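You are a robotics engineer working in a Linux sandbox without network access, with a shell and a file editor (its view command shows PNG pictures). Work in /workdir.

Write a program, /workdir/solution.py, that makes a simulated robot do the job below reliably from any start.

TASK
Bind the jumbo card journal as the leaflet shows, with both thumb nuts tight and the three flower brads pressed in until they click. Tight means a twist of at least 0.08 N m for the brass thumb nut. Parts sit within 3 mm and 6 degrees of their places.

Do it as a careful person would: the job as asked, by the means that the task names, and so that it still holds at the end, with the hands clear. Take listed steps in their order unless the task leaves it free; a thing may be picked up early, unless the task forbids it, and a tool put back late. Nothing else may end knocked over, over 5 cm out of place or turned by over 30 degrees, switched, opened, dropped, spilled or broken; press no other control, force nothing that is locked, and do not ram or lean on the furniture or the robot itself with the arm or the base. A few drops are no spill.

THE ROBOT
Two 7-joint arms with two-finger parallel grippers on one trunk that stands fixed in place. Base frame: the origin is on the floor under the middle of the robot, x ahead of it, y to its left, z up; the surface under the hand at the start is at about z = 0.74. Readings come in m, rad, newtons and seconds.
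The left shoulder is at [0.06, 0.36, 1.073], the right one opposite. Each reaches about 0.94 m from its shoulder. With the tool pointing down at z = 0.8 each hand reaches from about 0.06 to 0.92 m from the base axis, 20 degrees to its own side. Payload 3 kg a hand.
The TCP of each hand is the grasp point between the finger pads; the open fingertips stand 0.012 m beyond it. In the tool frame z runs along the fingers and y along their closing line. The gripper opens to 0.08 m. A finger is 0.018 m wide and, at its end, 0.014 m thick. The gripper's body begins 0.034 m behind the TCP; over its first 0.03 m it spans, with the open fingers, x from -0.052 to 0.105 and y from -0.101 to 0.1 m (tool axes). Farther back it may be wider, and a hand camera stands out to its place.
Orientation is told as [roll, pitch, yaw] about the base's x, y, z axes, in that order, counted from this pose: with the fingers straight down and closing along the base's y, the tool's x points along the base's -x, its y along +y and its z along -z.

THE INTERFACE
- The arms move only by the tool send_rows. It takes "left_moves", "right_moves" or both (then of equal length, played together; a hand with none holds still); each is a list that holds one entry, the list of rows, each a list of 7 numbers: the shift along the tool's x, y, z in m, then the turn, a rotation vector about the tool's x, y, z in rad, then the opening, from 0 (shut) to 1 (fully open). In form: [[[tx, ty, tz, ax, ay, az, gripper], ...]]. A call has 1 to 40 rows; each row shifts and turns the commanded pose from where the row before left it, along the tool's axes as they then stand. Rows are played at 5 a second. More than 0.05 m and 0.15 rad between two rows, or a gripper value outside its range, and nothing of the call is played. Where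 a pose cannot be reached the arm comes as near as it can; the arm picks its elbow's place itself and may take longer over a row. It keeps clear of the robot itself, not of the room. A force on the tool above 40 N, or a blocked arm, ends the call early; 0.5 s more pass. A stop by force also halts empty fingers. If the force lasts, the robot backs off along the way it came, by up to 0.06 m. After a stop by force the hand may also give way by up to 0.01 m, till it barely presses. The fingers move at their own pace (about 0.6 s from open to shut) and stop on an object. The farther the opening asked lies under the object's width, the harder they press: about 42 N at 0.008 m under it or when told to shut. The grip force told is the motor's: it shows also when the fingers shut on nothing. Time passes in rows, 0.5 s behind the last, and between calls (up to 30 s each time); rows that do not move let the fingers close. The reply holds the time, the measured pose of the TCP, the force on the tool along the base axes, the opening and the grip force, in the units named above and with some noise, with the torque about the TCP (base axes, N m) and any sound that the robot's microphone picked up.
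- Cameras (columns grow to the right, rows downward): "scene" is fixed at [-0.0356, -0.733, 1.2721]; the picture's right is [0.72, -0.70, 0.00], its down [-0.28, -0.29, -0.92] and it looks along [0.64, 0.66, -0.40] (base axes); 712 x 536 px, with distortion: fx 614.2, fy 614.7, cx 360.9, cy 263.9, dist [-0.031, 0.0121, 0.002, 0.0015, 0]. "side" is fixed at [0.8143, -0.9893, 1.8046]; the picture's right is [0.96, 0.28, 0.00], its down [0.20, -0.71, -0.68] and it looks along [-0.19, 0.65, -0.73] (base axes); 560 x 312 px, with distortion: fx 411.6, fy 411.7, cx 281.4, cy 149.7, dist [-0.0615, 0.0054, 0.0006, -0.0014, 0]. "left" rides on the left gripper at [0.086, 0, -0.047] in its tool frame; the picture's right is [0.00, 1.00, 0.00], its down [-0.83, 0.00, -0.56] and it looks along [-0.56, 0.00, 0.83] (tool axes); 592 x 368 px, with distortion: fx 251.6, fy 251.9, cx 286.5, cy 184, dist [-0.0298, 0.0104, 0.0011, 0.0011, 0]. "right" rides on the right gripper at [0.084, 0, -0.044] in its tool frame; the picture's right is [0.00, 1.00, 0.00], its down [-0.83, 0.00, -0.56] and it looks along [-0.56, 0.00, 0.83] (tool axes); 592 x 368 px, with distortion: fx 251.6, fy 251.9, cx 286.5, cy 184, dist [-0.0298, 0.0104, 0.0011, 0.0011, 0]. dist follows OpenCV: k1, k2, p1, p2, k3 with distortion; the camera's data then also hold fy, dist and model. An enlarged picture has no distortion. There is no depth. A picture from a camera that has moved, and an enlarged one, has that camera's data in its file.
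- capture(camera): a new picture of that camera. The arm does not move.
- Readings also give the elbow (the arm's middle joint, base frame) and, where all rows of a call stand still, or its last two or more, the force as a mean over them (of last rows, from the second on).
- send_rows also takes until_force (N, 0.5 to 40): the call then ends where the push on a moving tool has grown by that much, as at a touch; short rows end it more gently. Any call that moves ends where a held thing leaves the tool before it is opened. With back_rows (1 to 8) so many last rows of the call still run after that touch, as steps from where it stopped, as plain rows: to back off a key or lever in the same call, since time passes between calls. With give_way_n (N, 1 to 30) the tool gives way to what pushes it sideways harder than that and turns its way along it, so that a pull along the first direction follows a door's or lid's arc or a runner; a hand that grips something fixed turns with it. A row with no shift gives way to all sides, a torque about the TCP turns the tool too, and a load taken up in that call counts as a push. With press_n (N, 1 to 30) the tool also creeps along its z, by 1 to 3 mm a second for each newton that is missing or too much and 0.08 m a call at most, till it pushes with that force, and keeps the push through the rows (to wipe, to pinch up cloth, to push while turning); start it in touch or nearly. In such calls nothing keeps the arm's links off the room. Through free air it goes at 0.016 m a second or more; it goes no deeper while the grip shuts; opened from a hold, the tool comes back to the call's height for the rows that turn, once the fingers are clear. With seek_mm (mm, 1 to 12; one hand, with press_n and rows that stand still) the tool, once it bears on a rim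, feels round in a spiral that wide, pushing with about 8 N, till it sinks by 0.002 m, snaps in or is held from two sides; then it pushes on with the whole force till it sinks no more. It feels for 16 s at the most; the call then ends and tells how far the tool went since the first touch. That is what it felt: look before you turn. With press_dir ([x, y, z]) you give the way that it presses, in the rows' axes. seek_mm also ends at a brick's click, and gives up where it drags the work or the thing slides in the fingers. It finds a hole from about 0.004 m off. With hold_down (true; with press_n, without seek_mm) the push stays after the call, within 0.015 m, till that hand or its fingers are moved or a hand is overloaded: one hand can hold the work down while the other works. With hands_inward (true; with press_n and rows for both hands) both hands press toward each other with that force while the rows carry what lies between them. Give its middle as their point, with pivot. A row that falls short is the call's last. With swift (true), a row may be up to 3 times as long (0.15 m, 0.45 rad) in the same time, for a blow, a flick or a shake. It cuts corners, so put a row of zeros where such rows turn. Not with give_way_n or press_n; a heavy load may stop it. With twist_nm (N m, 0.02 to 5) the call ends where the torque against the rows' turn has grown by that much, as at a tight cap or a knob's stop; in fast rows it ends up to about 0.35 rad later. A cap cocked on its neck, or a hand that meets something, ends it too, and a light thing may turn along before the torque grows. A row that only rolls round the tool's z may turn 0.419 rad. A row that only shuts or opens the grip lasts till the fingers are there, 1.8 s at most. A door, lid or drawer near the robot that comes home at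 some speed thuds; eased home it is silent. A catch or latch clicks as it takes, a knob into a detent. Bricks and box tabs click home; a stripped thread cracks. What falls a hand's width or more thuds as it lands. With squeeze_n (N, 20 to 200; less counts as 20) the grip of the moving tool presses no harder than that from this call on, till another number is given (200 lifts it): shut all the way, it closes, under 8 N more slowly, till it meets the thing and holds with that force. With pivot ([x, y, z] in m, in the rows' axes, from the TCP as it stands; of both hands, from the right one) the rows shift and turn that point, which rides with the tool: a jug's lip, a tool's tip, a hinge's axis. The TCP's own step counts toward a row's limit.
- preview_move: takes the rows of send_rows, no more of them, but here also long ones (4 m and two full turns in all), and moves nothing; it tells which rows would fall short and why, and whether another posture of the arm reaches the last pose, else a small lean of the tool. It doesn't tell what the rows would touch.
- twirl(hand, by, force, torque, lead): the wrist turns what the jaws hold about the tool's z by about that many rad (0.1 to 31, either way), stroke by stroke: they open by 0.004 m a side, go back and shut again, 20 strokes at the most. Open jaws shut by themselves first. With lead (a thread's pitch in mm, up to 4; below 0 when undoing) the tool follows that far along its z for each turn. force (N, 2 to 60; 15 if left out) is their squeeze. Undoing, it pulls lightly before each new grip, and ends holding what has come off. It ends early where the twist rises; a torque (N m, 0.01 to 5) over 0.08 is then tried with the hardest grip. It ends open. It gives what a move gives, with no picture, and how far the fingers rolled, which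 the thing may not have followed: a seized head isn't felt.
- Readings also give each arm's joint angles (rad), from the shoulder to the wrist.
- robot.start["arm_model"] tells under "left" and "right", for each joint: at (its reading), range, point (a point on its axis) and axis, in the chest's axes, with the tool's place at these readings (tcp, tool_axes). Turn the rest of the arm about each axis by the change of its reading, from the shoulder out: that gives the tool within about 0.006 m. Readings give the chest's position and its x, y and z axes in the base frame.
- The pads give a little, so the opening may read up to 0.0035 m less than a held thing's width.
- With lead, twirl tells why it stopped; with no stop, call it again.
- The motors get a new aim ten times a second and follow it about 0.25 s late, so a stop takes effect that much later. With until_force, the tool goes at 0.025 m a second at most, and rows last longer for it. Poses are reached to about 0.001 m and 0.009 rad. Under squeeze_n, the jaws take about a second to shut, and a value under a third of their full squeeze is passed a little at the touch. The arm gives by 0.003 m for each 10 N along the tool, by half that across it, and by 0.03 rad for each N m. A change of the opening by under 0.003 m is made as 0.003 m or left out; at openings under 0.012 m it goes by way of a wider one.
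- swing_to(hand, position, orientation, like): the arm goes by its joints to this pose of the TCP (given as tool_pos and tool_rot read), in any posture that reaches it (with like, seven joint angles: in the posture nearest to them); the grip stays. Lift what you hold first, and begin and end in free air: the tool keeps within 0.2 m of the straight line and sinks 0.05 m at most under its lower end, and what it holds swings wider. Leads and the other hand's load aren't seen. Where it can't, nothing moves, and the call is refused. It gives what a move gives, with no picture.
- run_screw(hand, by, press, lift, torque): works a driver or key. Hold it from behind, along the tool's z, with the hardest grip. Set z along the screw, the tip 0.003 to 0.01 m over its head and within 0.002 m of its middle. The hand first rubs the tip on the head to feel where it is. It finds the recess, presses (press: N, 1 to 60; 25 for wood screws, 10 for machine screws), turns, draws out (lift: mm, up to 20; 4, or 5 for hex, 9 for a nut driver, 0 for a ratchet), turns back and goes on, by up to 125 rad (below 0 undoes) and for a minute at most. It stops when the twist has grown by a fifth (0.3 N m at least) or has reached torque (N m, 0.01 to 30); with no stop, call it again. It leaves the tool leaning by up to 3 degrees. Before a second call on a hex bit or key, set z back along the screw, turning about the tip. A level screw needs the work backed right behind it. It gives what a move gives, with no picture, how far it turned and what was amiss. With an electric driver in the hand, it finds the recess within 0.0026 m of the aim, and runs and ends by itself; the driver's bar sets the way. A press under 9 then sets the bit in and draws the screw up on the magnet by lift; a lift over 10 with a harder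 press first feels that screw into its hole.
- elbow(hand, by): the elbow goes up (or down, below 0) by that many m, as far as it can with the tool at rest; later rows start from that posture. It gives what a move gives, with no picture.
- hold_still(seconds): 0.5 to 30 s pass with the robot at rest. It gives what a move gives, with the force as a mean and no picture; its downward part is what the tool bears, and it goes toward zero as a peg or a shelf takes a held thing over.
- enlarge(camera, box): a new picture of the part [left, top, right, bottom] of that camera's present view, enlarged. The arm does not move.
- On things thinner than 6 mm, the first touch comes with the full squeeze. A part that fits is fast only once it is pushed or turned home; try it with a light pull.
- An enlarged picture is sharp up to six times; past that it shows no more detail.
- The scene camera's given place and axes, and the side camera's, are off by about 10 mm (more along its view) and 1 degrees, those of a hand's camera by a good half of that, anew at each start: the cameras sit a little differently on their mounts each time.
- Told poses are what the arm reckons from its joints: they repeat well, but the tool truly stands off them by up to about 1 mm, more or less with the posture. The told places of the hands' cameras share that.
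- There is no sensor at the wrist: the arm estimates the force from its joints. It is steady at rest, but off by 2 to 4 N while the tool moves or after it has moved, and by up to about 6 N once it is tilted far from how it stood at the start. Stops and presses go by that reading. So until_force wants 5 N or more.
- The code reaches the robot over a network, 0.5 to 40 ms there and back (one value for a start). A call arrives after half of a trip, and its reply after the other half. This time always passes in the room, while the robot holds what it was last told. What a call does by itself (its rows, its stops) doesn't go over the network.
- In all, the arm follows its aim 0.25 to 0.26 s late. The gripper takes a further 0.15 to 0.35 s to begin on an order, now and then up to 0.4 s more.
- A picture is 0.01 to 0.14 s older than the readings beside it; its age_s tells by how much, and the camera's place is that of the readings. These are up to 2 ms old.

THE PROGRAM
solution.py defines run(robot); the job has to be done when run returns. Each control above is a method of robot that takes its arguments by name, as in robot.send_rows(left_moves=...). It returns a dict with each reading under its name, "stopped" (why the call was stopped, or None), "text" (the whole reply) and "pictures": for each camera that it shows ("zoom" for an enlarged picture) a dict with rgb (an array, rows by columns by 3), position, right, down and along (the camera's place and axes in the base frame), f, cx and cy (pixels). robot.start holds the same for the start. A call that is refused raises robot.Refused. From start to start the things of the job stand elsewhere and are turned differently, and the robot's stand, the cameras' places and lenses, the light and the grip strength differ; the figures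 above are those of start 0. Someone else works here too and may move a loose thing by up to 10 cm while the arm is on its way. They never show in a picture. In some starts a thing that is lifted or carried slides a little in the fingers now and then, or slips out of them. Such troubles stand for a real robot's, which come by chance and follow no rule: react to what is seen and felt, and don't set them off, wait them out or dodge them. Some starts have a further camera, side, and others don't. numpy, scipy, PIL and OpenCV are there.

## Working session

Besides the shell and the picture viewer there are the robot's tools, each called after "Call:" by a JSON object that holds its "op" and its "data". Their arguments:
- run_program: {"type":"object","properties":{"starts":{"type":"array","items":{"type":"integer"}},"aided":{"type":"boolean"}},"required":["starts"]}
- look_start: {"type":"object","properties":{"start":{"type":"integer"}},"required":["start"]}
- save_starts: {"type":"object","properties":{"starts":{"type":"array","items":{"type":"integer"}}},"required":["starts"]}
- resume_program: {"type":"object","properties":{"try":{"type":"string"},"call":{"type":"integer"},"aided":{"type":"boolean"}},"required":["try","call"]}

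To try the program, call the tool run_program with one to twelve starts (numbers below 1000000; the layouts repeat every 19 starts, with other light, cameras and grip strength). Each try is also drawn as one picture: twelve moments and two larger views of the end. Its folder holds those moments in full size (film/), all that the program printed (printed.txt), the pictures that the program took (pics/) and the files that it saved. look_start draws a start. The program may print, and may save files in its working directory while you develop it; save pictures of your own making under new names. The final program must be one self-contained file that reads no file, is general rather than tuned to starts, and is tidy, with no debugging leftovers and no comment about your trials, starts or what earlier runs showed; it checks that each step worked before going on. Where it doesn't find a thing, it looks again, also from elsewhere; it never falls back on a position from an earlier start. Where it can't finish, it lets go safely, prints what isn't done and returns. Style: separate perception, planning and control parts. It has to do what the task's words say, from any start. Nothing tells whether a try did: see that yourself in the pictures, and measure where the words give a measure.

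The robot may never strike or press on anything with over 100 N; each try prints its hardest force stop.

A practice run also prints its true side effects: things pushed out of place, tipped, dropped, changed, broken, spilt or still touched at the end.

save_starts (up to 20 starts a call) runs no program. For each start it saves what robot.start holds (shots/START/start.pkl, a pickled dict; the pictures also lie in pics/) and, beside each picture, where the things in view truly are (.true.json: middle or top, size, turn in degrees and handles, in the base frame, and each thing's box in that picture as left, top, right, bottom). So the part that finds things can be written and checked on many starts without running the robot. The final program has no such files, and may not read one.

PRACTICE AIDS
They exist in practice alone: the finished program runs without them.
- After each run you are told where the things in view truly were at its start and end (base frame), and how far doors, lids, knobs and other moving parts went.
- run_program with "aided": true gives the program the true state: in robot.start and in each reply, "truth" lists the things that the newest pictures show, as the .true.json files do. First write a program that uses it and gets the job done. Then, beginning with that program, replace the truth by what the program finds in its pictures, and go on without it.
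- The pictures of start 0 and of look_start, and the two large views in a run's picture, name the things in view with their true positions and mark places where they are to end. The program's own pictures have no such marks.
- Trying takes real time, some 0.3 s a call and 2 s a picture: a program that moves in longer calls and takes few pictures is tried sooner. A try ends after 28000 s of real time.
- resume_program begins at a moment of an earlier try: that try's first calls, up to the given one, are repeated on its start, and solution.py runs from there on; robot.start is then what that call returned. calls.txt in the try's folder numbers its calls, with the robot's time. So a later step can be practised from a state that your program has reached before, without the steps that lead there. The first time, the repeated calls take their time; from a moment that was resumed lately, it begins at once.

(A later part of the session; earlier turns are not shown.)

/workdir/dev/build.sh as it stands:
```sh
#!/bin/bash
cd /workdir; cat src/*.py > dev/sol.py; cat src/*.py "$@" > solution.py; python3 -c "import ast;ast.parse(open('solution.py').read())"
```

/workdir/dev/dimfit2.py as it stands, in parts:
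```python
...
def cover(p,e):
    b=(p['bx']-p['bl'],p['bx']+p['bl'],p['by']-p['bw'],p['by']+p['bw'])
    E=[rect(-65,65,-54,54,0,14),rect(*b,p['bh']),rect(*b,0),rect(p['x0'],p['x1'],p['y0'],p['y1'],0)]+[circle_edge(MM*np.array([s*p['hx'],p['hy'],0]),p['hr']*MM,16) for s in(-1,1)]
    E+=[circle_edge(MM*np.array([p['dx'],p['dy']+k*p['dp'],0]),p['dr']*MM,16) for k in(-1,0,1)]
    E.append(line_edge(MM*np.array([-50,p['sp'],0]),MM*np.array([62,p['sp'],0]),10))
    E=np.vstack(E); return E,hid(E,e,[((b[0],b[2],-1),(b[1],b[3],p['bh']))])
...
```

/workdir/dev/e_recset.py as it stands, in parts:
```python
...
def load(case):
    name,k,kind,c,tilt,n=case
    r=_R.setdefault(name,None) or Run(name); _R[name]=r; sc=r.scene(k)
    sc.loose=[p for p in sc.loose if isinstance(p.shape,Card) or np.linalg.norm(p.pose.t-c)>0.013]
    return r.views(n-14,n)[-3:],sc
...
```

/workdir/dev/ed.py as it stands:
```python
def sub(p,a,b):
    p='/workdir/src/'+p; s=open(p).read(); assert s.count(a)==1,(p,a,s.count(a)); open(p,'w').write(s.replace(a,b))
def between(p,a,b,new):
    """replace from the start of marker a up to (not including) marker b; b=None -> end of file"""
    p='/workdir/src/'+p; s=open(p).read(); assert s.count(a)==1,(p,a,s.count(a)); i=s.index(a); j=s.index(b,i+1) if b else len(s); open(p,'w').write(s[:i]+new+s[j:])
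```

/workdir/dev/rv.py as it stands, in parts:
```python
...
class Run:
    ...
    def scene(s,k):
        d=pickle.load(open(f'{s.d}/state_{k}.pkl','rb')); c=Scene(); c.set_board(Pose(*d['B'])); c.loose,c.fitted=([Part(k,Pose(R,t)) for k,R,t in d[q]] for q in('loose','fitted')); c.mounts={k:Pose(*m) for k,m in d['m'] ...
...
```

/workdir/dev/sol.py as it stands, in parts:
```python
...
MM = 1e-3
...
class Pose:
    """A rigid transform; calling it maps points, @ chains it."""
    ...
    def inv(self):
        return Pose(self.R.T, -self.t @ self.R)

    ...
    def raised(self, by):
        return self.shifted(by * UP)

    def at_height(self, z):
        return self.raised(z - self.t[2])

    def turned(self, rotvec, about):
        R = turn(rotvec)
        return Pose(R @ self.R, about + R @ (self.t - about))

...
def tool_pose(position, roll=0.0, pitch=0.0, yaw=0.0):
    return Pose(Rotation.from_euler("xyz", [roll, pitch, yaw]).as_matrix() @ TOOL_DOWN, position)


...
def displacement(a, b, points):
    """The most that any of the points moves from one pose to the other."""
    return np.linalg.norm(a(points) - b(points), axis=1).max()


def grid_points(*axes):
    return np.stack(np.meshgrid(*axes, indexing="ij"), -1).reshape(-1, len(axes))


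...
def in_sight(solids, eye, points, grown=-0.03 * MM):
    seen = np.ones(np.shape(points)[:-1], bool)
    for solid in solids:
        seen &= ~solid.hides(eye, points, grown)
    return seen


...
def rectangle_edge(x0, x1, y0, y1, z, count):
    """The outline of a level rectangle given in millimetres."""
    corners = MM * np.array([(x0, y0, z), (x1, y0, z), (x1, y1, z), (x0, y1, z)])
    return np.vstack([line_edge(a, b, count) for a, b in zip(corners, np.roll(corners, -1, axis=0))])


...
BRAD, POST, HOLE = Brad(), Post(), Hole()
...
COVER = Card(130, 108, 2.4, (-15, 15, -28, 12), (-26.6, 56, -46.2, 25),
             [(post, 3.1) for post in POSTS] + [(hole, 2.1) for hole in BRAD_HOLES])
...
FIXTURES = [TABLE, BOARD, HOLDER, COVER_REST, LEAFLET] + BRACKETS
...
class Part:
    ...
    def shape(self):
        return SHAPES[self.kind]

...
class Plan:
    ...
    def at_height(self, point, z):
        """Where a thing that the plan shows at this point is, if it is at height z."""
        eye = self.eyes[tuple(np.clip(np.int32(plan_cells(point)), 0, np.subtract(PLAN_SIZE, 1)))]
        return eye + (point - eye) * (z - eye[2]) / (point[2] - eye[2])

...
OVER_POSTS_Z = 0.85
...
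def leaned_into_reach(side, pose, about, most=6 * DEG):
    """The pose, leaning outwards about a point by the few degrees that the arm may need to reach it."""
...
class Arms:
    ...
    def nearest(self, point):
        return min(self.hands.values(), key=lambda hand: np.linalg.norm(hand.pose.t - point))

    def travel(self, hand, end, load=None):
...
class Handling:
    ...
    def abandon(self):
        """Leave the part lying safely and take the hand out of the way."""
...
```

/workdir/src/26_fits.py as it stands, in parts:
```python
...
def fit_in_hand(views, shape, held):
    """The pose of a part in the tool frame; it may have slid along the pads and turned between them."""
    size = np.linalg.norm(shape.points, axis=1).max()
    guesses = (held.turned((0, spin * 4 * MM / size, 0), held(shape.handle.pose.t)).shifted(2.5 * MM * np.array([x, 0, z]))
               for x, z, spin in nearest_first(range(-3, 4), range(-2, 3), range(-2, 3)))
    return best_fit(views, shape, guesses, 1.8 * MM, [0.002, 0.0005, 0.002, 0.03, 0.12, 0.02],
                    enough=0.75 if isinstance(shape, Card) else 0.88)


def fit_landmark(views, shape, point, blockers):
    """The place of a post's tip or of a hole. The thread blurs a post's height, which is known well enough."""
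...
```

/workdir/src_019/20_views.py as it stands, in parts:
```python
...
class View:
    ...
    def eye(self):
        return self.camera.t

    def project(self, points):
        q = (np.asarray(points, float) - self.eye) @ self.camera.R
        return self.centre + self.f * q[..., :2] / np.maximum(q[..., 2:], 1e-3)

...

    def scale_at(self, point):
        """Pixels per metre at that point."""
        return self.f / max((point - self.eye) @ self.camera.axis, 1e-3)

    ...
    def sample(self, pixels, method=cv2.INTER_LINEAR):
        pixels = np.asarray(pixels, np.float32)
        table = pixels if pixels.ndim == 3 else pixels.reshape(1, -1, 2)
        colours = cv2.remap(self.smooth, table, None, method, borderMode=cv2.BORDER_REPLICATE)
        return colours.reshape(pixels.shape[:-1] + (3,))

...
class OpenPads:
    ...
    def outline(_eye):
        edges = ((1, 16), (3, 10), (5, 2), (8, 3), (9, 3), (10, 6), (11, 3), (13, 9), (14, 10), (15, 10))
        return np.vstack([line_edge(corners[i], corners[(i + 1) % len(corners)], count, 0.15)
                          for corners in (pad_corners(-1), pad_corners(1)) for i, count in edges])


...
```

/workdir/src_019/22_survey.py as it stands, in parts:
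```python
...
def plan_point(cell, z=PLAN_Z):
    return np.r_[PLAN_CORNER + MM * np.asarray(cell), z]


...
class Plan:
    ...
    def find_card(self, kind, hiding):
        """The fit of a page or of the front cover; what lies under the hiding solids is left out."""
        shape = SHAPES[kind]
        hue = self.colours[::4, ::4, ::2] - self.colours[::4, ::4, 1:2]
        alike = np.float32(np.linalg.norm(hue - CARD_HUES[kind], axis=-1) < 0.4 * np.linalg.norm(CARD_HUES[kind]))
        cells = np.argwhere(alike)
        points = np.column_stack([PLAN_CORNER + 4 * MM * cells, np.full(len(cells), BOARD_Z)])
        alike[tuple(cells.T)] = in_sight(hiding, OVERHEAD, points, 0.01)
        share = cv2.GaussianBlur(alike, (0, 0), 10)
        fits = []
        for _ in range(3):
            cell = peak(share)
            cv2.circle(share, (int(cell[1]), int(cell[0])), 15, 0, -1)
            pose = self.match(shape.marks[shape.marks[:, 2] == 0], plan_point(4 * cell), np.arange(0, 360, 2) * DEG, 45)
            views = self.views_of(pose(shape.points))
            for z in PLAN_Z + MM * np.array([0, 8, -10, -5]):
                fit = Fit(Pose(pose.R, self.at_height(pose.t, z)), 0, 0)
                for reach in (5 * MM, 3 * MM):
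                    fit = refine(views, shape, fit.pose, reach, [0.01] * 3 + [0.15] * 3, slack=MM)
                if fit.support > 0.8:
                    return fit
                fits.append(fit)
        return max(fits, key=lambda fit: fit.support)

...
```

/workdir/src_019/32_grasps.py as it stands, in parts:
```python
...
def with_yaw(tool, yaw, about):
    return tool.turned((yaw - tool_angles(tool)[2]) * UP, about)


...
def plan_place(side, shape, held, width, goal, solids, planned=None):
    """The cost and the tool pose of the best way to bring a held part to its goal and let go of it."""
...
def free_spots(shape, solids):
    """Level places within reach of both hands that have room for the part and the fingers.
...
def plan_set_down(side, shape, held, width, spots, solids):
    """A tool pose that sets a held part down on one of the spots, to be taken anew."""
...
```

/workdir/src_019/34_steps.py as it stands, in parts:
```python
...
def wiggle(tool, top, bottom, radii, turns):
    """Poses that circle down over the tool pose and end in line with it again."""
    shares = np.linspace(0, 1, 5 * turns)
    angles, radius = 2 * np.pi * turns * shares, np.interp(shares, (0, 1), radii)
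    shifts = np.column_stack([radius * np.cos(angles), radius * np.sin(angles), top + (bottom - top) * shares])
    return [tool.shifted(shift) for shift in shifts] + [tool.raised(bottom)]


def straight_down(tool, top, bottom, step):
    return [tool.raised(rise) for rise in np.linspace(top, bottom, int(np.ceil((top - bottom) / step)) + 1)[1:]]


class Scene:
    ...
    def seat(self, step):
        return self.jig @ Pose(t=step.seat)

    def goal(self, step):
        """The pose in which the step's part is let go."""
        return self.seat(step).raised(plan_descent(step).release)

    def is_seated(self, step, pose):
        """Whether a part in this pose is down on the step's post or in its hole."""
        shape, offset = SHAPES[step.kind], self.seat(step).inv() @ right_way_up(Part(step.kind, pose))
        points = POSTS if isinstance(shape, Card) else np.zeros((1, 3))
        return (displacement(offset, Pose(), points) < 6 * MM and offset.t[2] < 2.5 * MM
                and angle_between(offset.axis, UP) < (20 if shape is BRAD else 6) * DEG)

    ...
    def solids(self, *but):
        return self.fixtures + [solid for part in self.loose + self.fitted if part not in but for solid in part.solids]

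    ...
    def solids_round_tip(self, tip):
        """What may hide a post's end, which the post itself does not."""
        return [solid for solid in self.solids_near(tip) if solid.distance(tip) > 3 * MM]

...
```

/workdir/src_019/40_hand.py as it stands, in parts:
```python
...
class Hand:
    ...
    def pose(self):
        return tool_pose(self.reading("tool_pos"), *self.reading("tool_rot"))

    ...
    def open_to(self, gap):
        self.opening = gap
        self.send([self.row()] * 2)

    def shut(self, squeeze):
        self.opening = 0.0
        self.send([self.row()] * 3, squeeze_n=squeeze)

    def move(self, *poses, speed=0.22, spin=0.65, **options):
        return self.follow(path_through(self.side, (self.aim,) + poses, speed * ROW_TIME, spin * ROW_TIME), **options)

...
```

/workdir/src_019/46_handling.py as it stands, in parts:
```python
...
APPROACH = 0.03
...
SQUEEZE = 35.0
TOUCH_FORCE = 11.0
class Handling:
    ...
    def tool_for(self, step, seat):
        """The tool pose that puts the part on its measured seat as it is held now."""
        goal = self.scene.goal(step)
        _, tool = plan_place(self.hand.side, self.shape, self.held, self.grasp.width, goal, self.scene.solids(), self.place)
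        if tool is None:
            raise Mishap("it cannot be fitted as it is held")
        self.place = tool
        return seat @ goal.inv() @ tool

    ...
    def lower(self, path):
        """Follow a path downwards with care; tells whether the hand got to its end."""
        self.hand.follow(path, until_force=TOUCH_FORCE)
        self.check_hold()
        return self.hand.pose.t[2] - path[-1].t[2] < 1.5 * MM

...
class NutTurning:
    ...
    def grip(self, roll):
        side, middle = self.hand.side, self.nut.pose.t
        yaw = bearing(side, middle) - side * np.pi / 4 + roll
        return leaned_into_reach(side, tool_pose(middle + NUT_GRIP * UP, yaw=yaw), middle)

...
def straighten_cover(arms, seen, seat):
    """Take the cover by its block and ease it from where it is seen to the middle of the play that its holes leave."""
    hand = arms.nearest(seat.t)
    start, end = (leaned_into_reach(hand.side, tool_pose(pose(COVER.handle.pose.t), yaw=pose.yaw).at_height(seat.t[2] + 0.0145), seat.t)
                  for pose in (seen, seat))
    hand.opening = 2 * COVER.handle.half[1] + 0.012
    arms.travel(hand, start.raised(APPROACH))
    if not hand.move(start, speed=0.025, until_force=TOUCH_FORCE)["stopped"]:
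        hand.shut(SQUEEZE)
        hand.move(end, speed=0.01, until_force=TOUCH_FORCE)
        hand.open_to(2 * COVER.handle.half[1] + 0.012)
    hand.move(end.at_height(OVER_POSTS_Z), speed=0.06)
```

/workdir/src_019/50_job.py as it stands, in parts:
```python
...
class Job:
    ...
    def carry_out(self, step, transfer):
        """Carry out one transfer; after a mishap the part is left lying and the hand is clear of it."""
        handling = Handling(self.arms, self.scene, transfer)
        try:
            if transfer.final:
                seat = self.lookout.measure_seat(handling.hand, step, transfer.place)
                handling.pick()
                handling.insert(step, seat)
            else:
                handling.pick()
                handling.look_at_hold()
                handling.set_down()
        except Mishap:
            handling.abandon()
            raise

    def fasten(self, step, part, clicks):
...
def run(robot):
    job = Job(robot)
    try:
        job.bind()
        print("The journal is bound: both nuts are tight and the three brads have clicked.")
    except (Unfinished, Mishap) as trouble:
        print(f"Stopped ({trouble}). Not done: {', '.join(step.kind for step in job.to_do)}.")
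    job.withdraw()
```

```bash
cd /workdir; cat src/32_grasps.py; cat > dev/unused.py <<'EOF'
import ast,re,collections
s=open('/workdir/dev/sol.py').read(); t=ast.parse(s)
uses=collections.Counter(n.id for n in ast.walk(t) if isinstance(n,ast.Name) and isinstance(n.ctx,ast.Load))
uses+=collections.Counter(n.attr for n in ast.walk(t) if isinstance(n,ast.Attribute) and isinstance(n.ctx,ast.Load))
for n in ast.walk(t):
    if isinstance(n,(ast.FunctionDef,ast.ClassDef)) and not uses[n.name] and not n.name.startswith('__'): print('def',n.name)
    if isinstance(n,ast.Attribute) and isinstance(n.ctx,ast.Store) and not uses[n.attr]: print('attr',n.attr)
    if isinstance(n,ast.Name) and isinstance(n.ctx,ast.Store) and not uses[n.id] and n.id!='_': print('name',n.id)
    if isinstance(n,ast.alias) and not uses[n.asname or n.name]: print('import',n.name)
    if isinstance(n,ast.FunctionDef):
        loc={m.id for m in ast.walk(n) if isinstance(m,ast.Name) and isinstance(m.ctx,ast.Load)}
        for a in [a.arg for a in n.args.args]+[m.id for m in ast.walk(n) if isinstance(m,ast.Name) and isinstance(m.ctx,ast.Store)]:
            if a not in loc and a!='self' and not a.startswith('_'): print('local',n.name,a)
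L=s.split('\n'); print(len(L),'lines; longest',max(map(len,L)),'; >120:',sum(len(l)>120 for l in L),'>130:',sum(len(l)>130 for l in L))
EOF
python3 dev/unused.py
```

```text
# ----------------------------------------------------------------------------
# Planning: grasps and places
# ----------------------------------------------------------------------------

FINGER_MARGIN = 1.3 * MM
LEANS = DEG * np.array([0, -7, 7, -14, 14, -21, 21, -27, 27, -30, 32, 37, 42, 47])
SET_DOWN_LEANS = (-32 * DEG, 51 * DEG)
GRIP_SPOTS = MM * grid_points([0, -2, 2, -4, 4, -5.5, 5.5], [0], np.arange(3, 12.1, 0.75))
RELEASE_PLAY = 4 * MM
AMPLE_ROOM = 3 * MM
REGRASP_COST = 4.5

Grasp = namedtuple("Grasp", "side tool held width opening cost")
Option = namedtuple("Option", "cost least_more final side attitude width")
Transfer = namedtuple("Transfer", "part grasp place final cost")


def right_way_up(part):
    if part.shape.reversible and part.pose.axis[2] < 0:
        return Pose(frame_about(-part.pose.axis), part.pose.t)
    return part.pose


def contact_lengths(half_height, axis):
    """For each grip spot, the length of a handle's side that lies well within the pads; axis is in the tool frame."""
    points = GRIP_SPOTS[:, None] + np.linspace(-half_height, half_height, 15)[:, None] * axis
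    beyond = np.abs(points[..., ::2] - (0, 3 * MM)) - (4.5 * MM, 4.8 * MM)
    depth = 4 * MM - np.linalg.norm(np.maximum(beyond, 0), axis=-1)
    return 2 * half_height * np.clip(depth / (2.5 * MM), 0, 1).mean(1)


def grasp_attitudes(part, along):
    """Poses at the middle of a jaw line in which the jaws meet the part squarely, each with the part's width."""
    pose = right_way_up(part)
    for y, middle, width in part.shape.jaw_lines(pose, along):
        if abs(y[2]) > (0.7 if isinstance(part.shape, Card) else 0.27):
            continue
        down = unit(y[2] * y - UP)
        in_line = np.arctan2(np.cross(pose.axis, down) @ y, -pose.axis @ down)
        for lean in np.r_[LEANS, [in_line] if 2 * DEG < abs(in_line) < LEANS.max() else []]:
            z = turn(lean * y) @ down
            yield Pose(np.column_stack([np.cross(y, z), y, z]), middle), width


def fit_grasp(side, part, tool, width, solids):
    """The firmest grasp in this attitude that keeps the hand clear of everything, if there is one."""
    pose, handle = right_way_up(part), part.shape.handle
    slide = (tool.t - pose(handle.pose.t)) @ tool.R[:, 1]
    pose = pose.shifted(slide * tool.R[:, 1])
    if abs(slide) > MM and clearance(solids, pose(part.shape.points) + 2 * MM * UP, MM) < 0:
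        return None
    contact = contact_lengths(handle.half[2], pose.axis @ tool.R)
    costs = 4 * (1 - contact / (2 * handle.half[2])) ** 2 + 100 * np.abs(GRIP_SPOTS[:, 0]) - 20 * GRIP_SPOTS[:, 2]
    shifts = -GRIP_SPOTS @ tool.R.T
    order = [k for k in np.argsort(costs) if contact[k] > 2.2 * MM and strain(side, tool.shifted(shifts[k])) < np.inf]
    for batch in filter(len, np.array_split(order, [6, 24])):
        batch = batch[hand_clearance(solids, tool, round(width, 3), 2 * MM, shifts[batch]) >= FINGER_MARGIN]
        for play in (14 * MM, 8 * MM, 4 * MM) if len(batch) else ():
            opening = min(round(width + 2 * abs(slide) + play, 3), FULL_GAP)
            free = batch[hand_clearance(solids + part.solids, tool, opening, 2 * MM, shifts[batch]) >= FINGER_MARGIN]
            if len(free):
                tool = tool.shifted(shifts[free[0]])
                return Grasp(side, tool, tool.inv() @ pose, width, opening, costs[free[0]] + 3 * MM / play)
    return None


def with_yaw(tool, yaw, about):
    return tool.turned((yaw - tool_angles(tool)[2]) * UP, about)


def place_choices(side, shape, held, goal, planned=None):
    """Tool poses in reach that bring a held part to its goal, with their costs, the easiest first.

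    When a pose was planned before, the choices keep near its yaw and may lean a little to stay in reach.
    """
    tool = goal @ held.inv()
    if isinstance(shape, Card):
        choices = [(0.4 * (1 - held.R[0, 1]), tool)]
    else:
        best_yaw = tool_angles(planned)[2] if planned else bearing(side, goal.t)
        choices = [(0.3 * abs(wrap(yaw - best_yaw)), with_yaw(tool, yaw, goal.t)) for yaw in goal.yaw + np.arange(0, 360, 15) * DEG]
    if planned:
        choices = [(3 * cost, leaned_into_reach(side, tool, goal.t, 3 * DEG)) for cost, tool in choices]
    choices = [(cost + strain(side, tool), tool) for cost, tool in choices]
    return sorted((choice for choice in choices if choice[0] < np.inf), key=lambda choice: choice[0])


def plan_place(side, shape, held, width, goal, solids, planned=None):
    """The cost and the tool pose of the best way to bring a held part to its goal and let go of it."""
    best = np.inf, None
    for cost, tool in place_choices(side, shape, held, goal, planned):
        if cost < best[0]:
            room = hand_clearance(solids, tool.raised(1.5 * MM), round(width + RELEASE_PLAY, 3), AMPLE_ROOM)[0]
            cost += 2 * (1 - room / AMPLE_ROOM) ** 2
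            if room > (-MM if planned else 0.5 * MM) and cost < best[0]:
                best = cost, tool
    return best


def free_spots(shape, solids):
    """Level places within reach of both hands that have room for the part and the fingers.

    Those come first where the whole hand can turn round the part.
    """
    def clear(centres, radius, height):
        points = centres[:, None] + drum(radius / MM, height / MM, height / MM).surface(0.012)
        return clearance(solids, points, 0.008) > 0.0065

    radius = np.linalg.norm(shape.points, axis=1).max() + (0.015 if isinstance(shape, Card) else 0.045)
    feet = drum(radius / MM, 0, 0).surface(0.012)[::7]
    spots = []
    for z in (TABLE_Z, BOARD_Z):
        centres = grid_points(np.arange(0.39, 0.7, 0.025), np.arange(-0.2, 0.21, 0.025), [z])
        borne = clearance(solids, (centres[:, None] + feet)[..., None, :], 0.005).max(1) < 0.003
        costs = np.hypot(centres[:, 0] - 0.52, 0.5 * centres[:, 1]) + ~clear(centres, 0.12, 0.032)
        free = borne & clear(centres, radius, 0.008) & clear(centres, radius, 0.02)
        spots.extend(zip(costs[free], centres[free]))
    return [spot for _, spot in sorted(spots, key=lambda spot: spot[0])[::3][:8]]


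def righting(shape, held):
    """The tool's pitch for setting a held part down as nearly upright as the table allows, and the tilt left."""
    axis = -held.axis if shape.reversible and held.axis[2] > 0 else held.axis
    needed = np.arctan2(axis[0], -axis[2])
    pitch = np.clip(needed, *SET_DOWN_LEANS)
    return pitch, abs(needed - pitch)


def plan_set_down(side, shape, held, width, spots, solids):
    """A tool pose that sets a held part down on one of the spots, to be taken anew."""
    gap = round(width + RELEASE_PLAY, 3)
    for share in (1, 0.97, 0.94, 0.9, 0.8):
        attitude = tool_pose((0, 0, 0), 0, share * righting(shape, held)[0], 0)
        middle = attitude(held.t)
        lowest = min((attitude @ held)(shape.points)[:, 2].min(), attitude(finger_points(gap))[:, 2].min() - MM)
        for spot, yaw in product(spots, (0, -0.4, 0.4, -0.8, 0.8, -1.2, 1.2)):
            tool = with_yaw(attitude.shifted(spot - (middle[0], middle[1], lowest)), bearing(side, spot) + yaw, spot)
            if strain(side, tool) < 1 and hand_clearance(solids, tool, gap, 2 * MM)[0] > 0:
                return tool
    return None


def transfer_options(part, goal, along, history):
    """Ways to take hold of the part, the most promising first; what the history shows as tried counts as worse."""
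    shape, pose = part.shape, right_way_up(part)
    easy_lean, widest_lean = DEG * np.array({BEAD: (16, 30), BRAD: (14, 30), NUT: (8, 22)}.get(shape, (10, 22)))
    options = []
    for (attitude, width), side in product(grasp_attitudes(part, along), (-1, 1)):
        tool = attitude.shifted(-9 * MM * attitude.axis)
        if strain(side, drawn_into_reach(side, tool)) == np.inf or stretch(side, tool) > LONGEST_STRETCH + 6 * MM:
            continue
        effort = min(strain(side, tool), 3) + 3 * (1 + tool.R[2, 2]) + 4 * abs(tool.R[2, 1])
        effort += 100 * np.linalg.norm(attitude.t - pose(shape.handle.pose.t))
        effort += sum(2.0 for tried in history if tried.grasp.side == side and separation(tried.grasp.tool, tool) < 0.04)
        held = tool.inv() @ pose
        lean = angle_between(held.axis, -UP)
        if goal and lean < widest_lean:
            for cost, _ in place_choices(side, shape, held, goal)[:1]:
                options.append(Option(effort + (lean / easy_lean) ** 2, cost, True, side, attitude, width))
        detour = REGRASP_COST * (1 + sum(not tried.final for tried in history)) + 12 * righting(shape, held)[1]
        options.append(Option(effort + detour, 0, False, side, attitude, width))
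    return sorted(options, key=lambda option: option.cost + option.least_more)


def plan_transfer(part, goal, solids, along, history=(), bound=np.inf):
    """The best way to take the part to its goal or, failing that or with no goal, to a spot where it is easy to take."""
    best, spots = None, None
    for option in transfer_options(part, goal, along, history):
        if option.cost + option.least_more >= bound:
            break
        grasp = fit_grasp(option.side, part, option.attitude, option.width, solids)
        if grasp is None or option.cost + grasp.cost >= bound:
            continue
        if option.final:
            more, place = plan_place(grasp.side, part.shape, grasp.held, grasp.width, goal, solids)
        else:
            spots = free_spots(part.shape, solids) if spots is None else spots
            more, place = 0, plan_set_down(grasp.side, part.shape, grasp.held, grasp.width, spots, solids)
        if place is not None and option.cost + grasp.cost + more < bound:
            best = Transfer(part, grasp, place, option.final, option.cost + grasp.cost + more)
            bound = best.cost - 0.3
    return best


def run
def on_plane
2226 lines; longest 136 ; >120: 36 >130: 6
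```

```bash
cd /workdir; cat > /tmp/p.py <<'EOF'
from ed import *
between('20_views.py','    def on_plane','    def scale_at','')
sub('34_steps.py','''        return (displacement(offset, Pose(), points) < 6 * MM and offset.t[2] < 2.5 * MM
''','''        return (displacement(offset.at_height(0), Pose(), points) < 6 * MM and -7 * MM < offset.t[2] < 2.5 * MM
''')
sub('50_job.py','''        except Mishap:
            handling.abandon()
            raise
''','''        except Exception as trouble:
            print(f"{transfer.part.kind}: {trouble}.")
            handling.abandon()
            raise
''')
sub('50_job.py','''    except (Unfinished, Mishap) as trouble:
        print(f"Stopped ({trouble}). Not done: {', '.join(step.kind for step in job.to_do)}.")
''','''    except Exception as trouble:
        undone = ", ".join(step.kind for step in job.to_do) or "squaring up the cover"
        print(f"Stopped ({trouble}). Not done: {undone}.")
''')
EOF
dev/py /tmp/p.py; dev/build.sh; awk 'length>122{print FILENAME":"FNR": "$0}' src/*.py
```

```text
src/20_views.py:65:     profile = np.sqrt(np.maximum(view.sample(pixels[:, None] + steps[:, None] * normals[:, None], cv2.INTER_CUBIC), 0) + 30)
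src/22_survey.py:58:         warp = cv2.getPerspectiveTransform(np.float32(view.project([plan_point(cell) for cell in cells])), cells[:, ::-1].copy())
src/22_survey.py:128:         outline = np.vstack([rectangle_edge(-150, 150, -370, 370, 0, 60), rectangle_edge(-73.5, 73.5, -62.5, 62.5, 0, 30)])
src/24_parts.py:65:         pixels, outline = view.project(pose(shape.skin[skin])), view.project(pose(shape.outline(pose.inv()(view.eye))[:, :3]))
src/24_parts.py:97:         fits = judged([refine(views, shape, fit.pose, 1.5 * MM, [0.002] * 3 + [0.2] * 3, blockers, 0.5 * MM) for fit in fits[:count]])
src/24_parts.py:104:     brightness = np.concatenate([skin_colours(view, shape, pose)[0][:, 1] / np.median(view.smooth[::8, ::8, 1]) for view in views])
src/26_fits.py:26:     """The pose of a card from close views and a rough pose: first its lean, then its place, as printed lines mimic edges."""
src/26_fits.py:44:     guesses = (held.turned((0, spin * 4 * MM / size, 0), held(shape.handle.pose.t)).shifted(2.5 * MM * np.array([x, 0, z]))
src/26_fits.py:60:     """The pose of a part that may sit higher or lower on its post or in its hole; a hole may have shifted with the cover."""
src/26_fits.py:101:                  for best, second in cv2.BFMatcher().knnMatch(known, descriptors, 2) if best.distance < 0.85 * second.distance]
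src/26_fits.py:110:         _, turns, shifts, _ = cv2.solvePnPGeneric(pairs[:, :3].copy(), pairs[:, 3:].copy(), np.eye(3), None, flags=cv2.SOLVEPNP_IPPE)
src/32_grasps.py:81:         choices = [(0.3 * abs(wrap(yaw - best_yaw)), with_yaw(tool, yaw, goal.t)) for yaw in goal.yaw + np.arange(0, 360, 15) * DEG]
src/34_steps.py:71:         self.fixtures = [solid.moved(board) for solid in FIXTURES] + [solid.moved(self.jig) for solid in BACK_COVER.solids]
src/40_hand.py:90:             passed = [a @ Pose(turn(share * rotvec), share * shift) for a, shift, rotvec in steps for share in np.linspace(0, 1, 21)]
src/40_hand.py:141:         return [self.view(np.r_[corner * size, (corner + 0.38) * size]) for corner in grid_points((0, 0.31, 0.62), (0, 0.337))]
src/44_lookout.py:7: SURVEYS = (((0.5, 0.22, 0.45), (0.65, 0.22, 0.0)), ((0.56, 0.34, 0.45), (0.7, 0.3, 0.1)), ((0.45, 0.15, 0.45), (0.68, 0.15, 0.1)))
src/44_lookout.py:85:         """The spots that may be unknown small parts: the clear ones in an order that keeps the way short, then the others."""
src/44_lookout.py:92:         spots = [spot for spot in plan.find_spots(self.scene.solids()) if in_sight([leaflet], OVERHEAD, spot[0] - 0.03 * UP)]
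src/44_lookout.py:148:         fits = [fit_landmark(seen, step.landmark, point, self.scene.solids_round_tip(point) if step.landmark is POST else ())
src/46_handling.py:68:         _, tool = plan_place(self.hand.side, self.shape, self.held, self.grasp.width, goal, self.scene.solids(), self.place)
src/46_handling.py:103:         return self.lower(wiggle(tool, caught + MM, below, (0.8 * MM, 2 * MM), 5) + straight_down(tool, below, descent.clear, MM))
src/46_handling.py:106:         """Lower the part; tells whether to let it go. A nut that may have bitten would take the journal along if lifted."""
src/46_handling.py:126:         tool = plan_set_down(self.hand.side, self.shape, self.held, self.grasp.width, free_spots(self.shape, solids), solids)
src/46_handling.py:235:     start, end = (leaned_into_reach(hand.side, tool_pose(pose(COVER.handle.pose.t), yaw=pose.yaw).at_height(seat.t[2] + 0.0145), seat.t)
```

```bash
cd /workdir; grep -c on_plane src/20_views.py; grep -n "undone" src/50_job.py; cat > /tmp/p.py <<'EOF'
from ed import *
sub('20_views.py','''    profile = np.sqrt(np.maximum(view.sample(pixels[:, None] + steps[:, None] * normals[:, None], cv2.INTER_CUBIC), 0) + 30)
''','''    colours = view.sample(pixels[:, None] + steps[:, None] * normals[:, None], cv2.INTER_CUBIC)
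    profile = np.sqrt(np.maximum(colours, 0) + 30)
''')
sub('22_survey.py','''        warp = cv2.getPerspectiveTransform(np.float32(view.project([plan_point(cell) for cell in cells])), cells[:, ::-1].copy())
''','''        pixels = np.float32(view.project([plan_point(cell) for cell in cells]))
        warp = cv2.getPerspectiveTransform(pixels, cells[:, ::-1].copy())
''')
sub('22_survey.py','''370, 0, 60), rectangle_edge(-73.5''','''370, 0, 60),
                             rectangle_edge(-73.5''')
sub('24_parts.py','''        pixels, outline = view.project(pose(shape.skin[skin])), view.project(pose(shape.outline(pose.inv()(view.eye))[:, :3]))
''','''        outline = view.project(pose(shape.outline(pose.inv()(view.eye))[:, :3]))
        pixels = view.project(pose(shape.skin[skin]))
''')
sub('24_parts.py','''blockers, 0.5 * MM) for fit in fits[:count]])''','''blockers, 0.5 * MM)
                       for fit in fits[:count]])''')
sub('24_parts.py','''np.median(view.smooth[::8, ::8, 1]) for view in views])''','''np.median(view.smooth[::8, ::8, 1])
                                 for view in views])''')
sub('26_fits.py','''"""The pose of a card from close views and a rough pose: first its lean, then its place, as printed lines mimic edges."""''',
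 '''"""A card's pose from close views: first its lean is sought, then its place, as printed lines mimic edges."""''')
sub('26_fits.py','''    size = np.linalg.norm(shape.points, axis=1).max()
    guesses = (held.turned((0, spin * 4 * MM / size, 0), held(shape.handle.pose.t))''','''    size, grip = np.linalg.norm(shape.points, axis=1).max(), held(shape.handle.pose.t)
    guesses = (held.turned((0, spin * 4 * MM / size, 0), grip)''')
sub('26_fits.py','''on its post or in its hole; a hole may have shifted with the cover."""''','''on its post, or in a hole that has shifted with the cover."""''')
sub('26_fits.py','''descriptors, 2) if best.distance''','''descriptors, 2)
                 if best.distance''')
sub('26_fits.py','''np.eye(3), None, flags=cv2.SOLVEPNP_IPPE)''','''np.eye(3), None,
                                                  flags=cv2.SOLVEPNP_IPPE)''')
sub('32_grasps.py','''with_yaw(tool, yaw, goal.t)) for yaw in''','''with_yaw(tool, yaw, goal.t))
                   for yaw in''')
sub('34_steps.py','''for solid in FIXTURES] + [solid.moved''','''for solid in FIXTURES]
        self.fixtures += [solid.moved''')
sub('40_hand.py','''share * shift) for a, shift''','''share * shift)
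                      for a, shift''')
sub('40_hand.py','''        return [self.view(np.r_[corner * size, (corner + 0.38) * size]) for corner in grid_points((0, 0.31, 0.62), (0, 0.337))]''',
'''        corners = grid_points((0, 0.31, 0.62), (0, 0.337))
        return [self.view(np.r_[corner * size, (corner + 0.38) * size]) for corner in corners]''')
sub('44_lookout.py','''0.0)), ((0.56, 0.34, 0.45), (0.7, 0.3, 0.1)), ((0.45''','''0.0)),
           ((0.56, 0.34, 0.45), (0.7, 0.3, 0.1)),
           ((0.45''')
sub('44_lookout.py','''the clear ones in an order that keeps the way short, then the others."""''','''the clear ones first, in an order that keeps the way short."""''')
sub('44_lookout.py','''self.scene.solids()) if in_sight([leaflet]''','''self.scene.solids())
                 if in_sight([leaflet]''')
sub('44_lookout.py','''        fits = [fit_landmark(seen, step.landmark, point, self.scene.solids_round_tip(point) if step.landmark is POST else ())
                for point, seen in zip(points, zip(*views))]
''','''        fits = []
        for point, seen in zip(points, zip(*views)):
            blockers = self.scene.solids_round_tip(point) if step.landmark is POST else ()
            fits.append(fit_landmark(seen, step.landmark, point, blockers))
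''')
sub('46_handling.py','''        goal = self.scene.goal(step)
        _, tool = plan_place(self.hand.side, self.shape, self.held, self.grasp.width, goal, self.scene.solids(), self.place)''',
'''        goal, solids = self.scene.goal(step), self.scene.solids()
        _, tool = plan_place(self.hand.side, self.shape, self.held, self.grasp.width, goal, solids, self.place)''')
sub('46_handling.py','''        return self.lower(wiggle(tool, caught + MM, below, (0.8 * MM, 2 * MM), 5) + straight_down(tool, below, descent.clear, MM))''',
'''        path = wiggle(tool, caught + MM, below, (0.8 * MM, 2 * MM), 5)
        return self.lower(path + straight_down(tool, below, descent.clear, MM))''')
sub('46_handling.py','''A nut that may have bitten would take the journal along if lifted."""''','''Lifting a nut that has bitten would lift the journal too."""''')
sub('46_handling.py','''        tool = plan_set_down(self.hand.side, self.shape, self.held, self.grasp.width, free_spots(self.shape, solids), solids)
        tool = tool or self.grasp.tool
''','''        spots = free_spots(self.shape, solids)
        tool = plan_set_down(self.hand.side, self.shape, self.held, self.grasp.width, spots, solids) or self.grasp.tool
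''')
between('46_handling.py','''    hand = arms.nearest(seat.t)
    start, end = (''',None,'''    def grip(cover):
        tool = tool_pose(cover(COVER.handle.pose.t), yaw=cover.yaw).at_height(seat.t[2] + 0.0145)
        return leaned_into_reach(hand.side, tool, seat.t)

    hand, opening = arms.nearest(seat.t), 2 * COVER.handle.half[1] + 0.012
    hand.opening = opening
    arms.travel(hand, grip(seen).raised(APPROACH))
    if not hand.move(grip(seen), speed=0.025, until_force=TOUCH_FORCE)["stopped"]:
        hand.shut(SQUEEZE)
        hand.move(grip(seat), speed=0.01, until_force=TOUCH_FORCE)
        hand.open_to(opening)
    hand.move(grip(seat).at_height(OVER_POSTS_Z), speed=0.06)


''')
EOF
dev/py /tmp/p.py; dev/build.sh dev/log.py dev/spy.py; python3 dev/unused.py
(timeout 500 python3 dev/mock.py 15 3 0.1 > /tmp/a0 2>&1 & timeout 500 python3 dev/mock.py 13 4 0.1 > /tmp/a1 2>&1; wait); cat /tmp/a0 /tmp/a1
```

```text
0
125:        undone = ", ".join(step.kind for step in job.to_do) or "squaring up the cover"
126:        print(f"Stopped ({trouble}). Not done: {undone}.")
def run
2244 lines; longest 122 ; >120: 12 >130: 0
      1   MISHAP the hand was stopped on its w
      1   MISHAP it slipped out of the fingers
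pink page: it slipped out of the fingers.
The journal is bound: both nuts are tight and the three brads have clicked.
15 robot s 1084 cpu 27
      1   MISHAP the hand was stopped on its w
      1   MISHAP it slipped out of the fingers
white bead: it slipped out of the fingers.
Stopped (white bead: it is not found where a hand can take it). Not done: white bead, blue page, brown bead, brown bead, front cover, nut, nut, brad, brad, brad.
13 robot s 652 cpu 221
```

```bash
cd /workdir; awk '/^STEP/{k=$2} k==10' /tmp/mock/13/log.txt | grep -v "found" | head -20 | cut -c1-170; awk '/^STEP/{k=$2} k==10' /tmp/mock/13/log.txt | grep "found" | head -3
```

```text
STEP 10 white bead @625 t592 w2.0
SURVEY @625 t592 w2.4
SURVEY @659 t608 w2.4
SURVEY @695 t626 w2.4
END @735 t652 w3.7
```

```bash
cd /workdir; grep -nE "^STEP|rest|MISHAP|stage|!!" /tmp/mock/13/log.txt | cut -c1-150; cat > /tmp/q.py <<'EOF'
from sol import *
import pickle
d=pickle.load(open('/tmp/mock/13/state_10.pkl','rb')); B=Pose(*d['B']); print(B.t)
for k,R,t in d['loose']: print(k,((t-B.t)*1e3).round(),R[:,2].round(2))
EOF
dev/py /tmp/q.py
```

```text
2: try [0.788, -0.013, 0.755] 0.3 R stage [0, -14, 45] [0, -14, 41] c5.3 @202 t145 w0.4
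5:  rest white bead [-0.226, -0.044, -0.005]
6:STEP 0 brown bead @223 t168 w0.4
11:STEP 1 brown bead @251 t203 w0.4
16:STEP 2 green page @279 t237 w0.5
21:STEP 3 white bead @325 t280 w0.5
24:  rest white bead [-0.164, -0.036, -0.005]
26:  MISHAP the hand was stopped on its way @343 t302 w0.5 [0.0, -0.0, 0.0] [0, 0, 0] [0, 0, 0, 0, 0, 0, 0]
27:  MISHAP it slipped out of the fingers @343 t302 w0.5
33:STEP 4 white bead @427 t371 w1.0
38:STEP 5 pink page @453 t399 w1.4
43:STEP 6 brown bead @497 t447 w1.4
48:STEP 7 brown bead @525 t482 w1.4
53:STEP 8 yellow page @553 t519 w1.4
58:STEP 9 white bead @597 t557 w1.5
63:STEP 10 white bead @625 t592 w2.0
[0.666 0.019 0.75 ]
nut [-266.  335.   -3.] [0. 0. 1.]
brown bead [143.  10.   4.] [-0. -0.  1.]
brad [-162.  -13.   -1.] [-0.01  0.    1.  ]
brad [-161. -126.   -1.] [-0. -0.  1.]
brown bead [-213. -250.   -6.] [-0. -0.  1.]
brad [-112. -256.   14.] [-0.   -0.02  1.  ]
nut [ 138. -350.    7.] [-0. -0.  1.]
blue page [ 72. 146.   1.] [ 0. -0.  1.]
front cover [  72. -149.   10.] [-0.  0.  1.]
white bead [-164.  -36.   -5.] [-0.  0.  1.]
```

```bash
cd /workdir; dev/build.sh; grep -nE "open\(|pickle|truth|print\(" solution.py; md5sum solution.py; cp solution.py dev/solution_020.py
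```

```text
2146:            print(f"{transfer.part.kind}: {trouble}.")
2239:        print("The journal is bound: both nuts are tight and the three brads have clicked.")
2242:        print(f"Stopped ({trouble}). Not done: {undone}.")
bfae6a8b0baf0074e6039324c348b83d  solution.py
```

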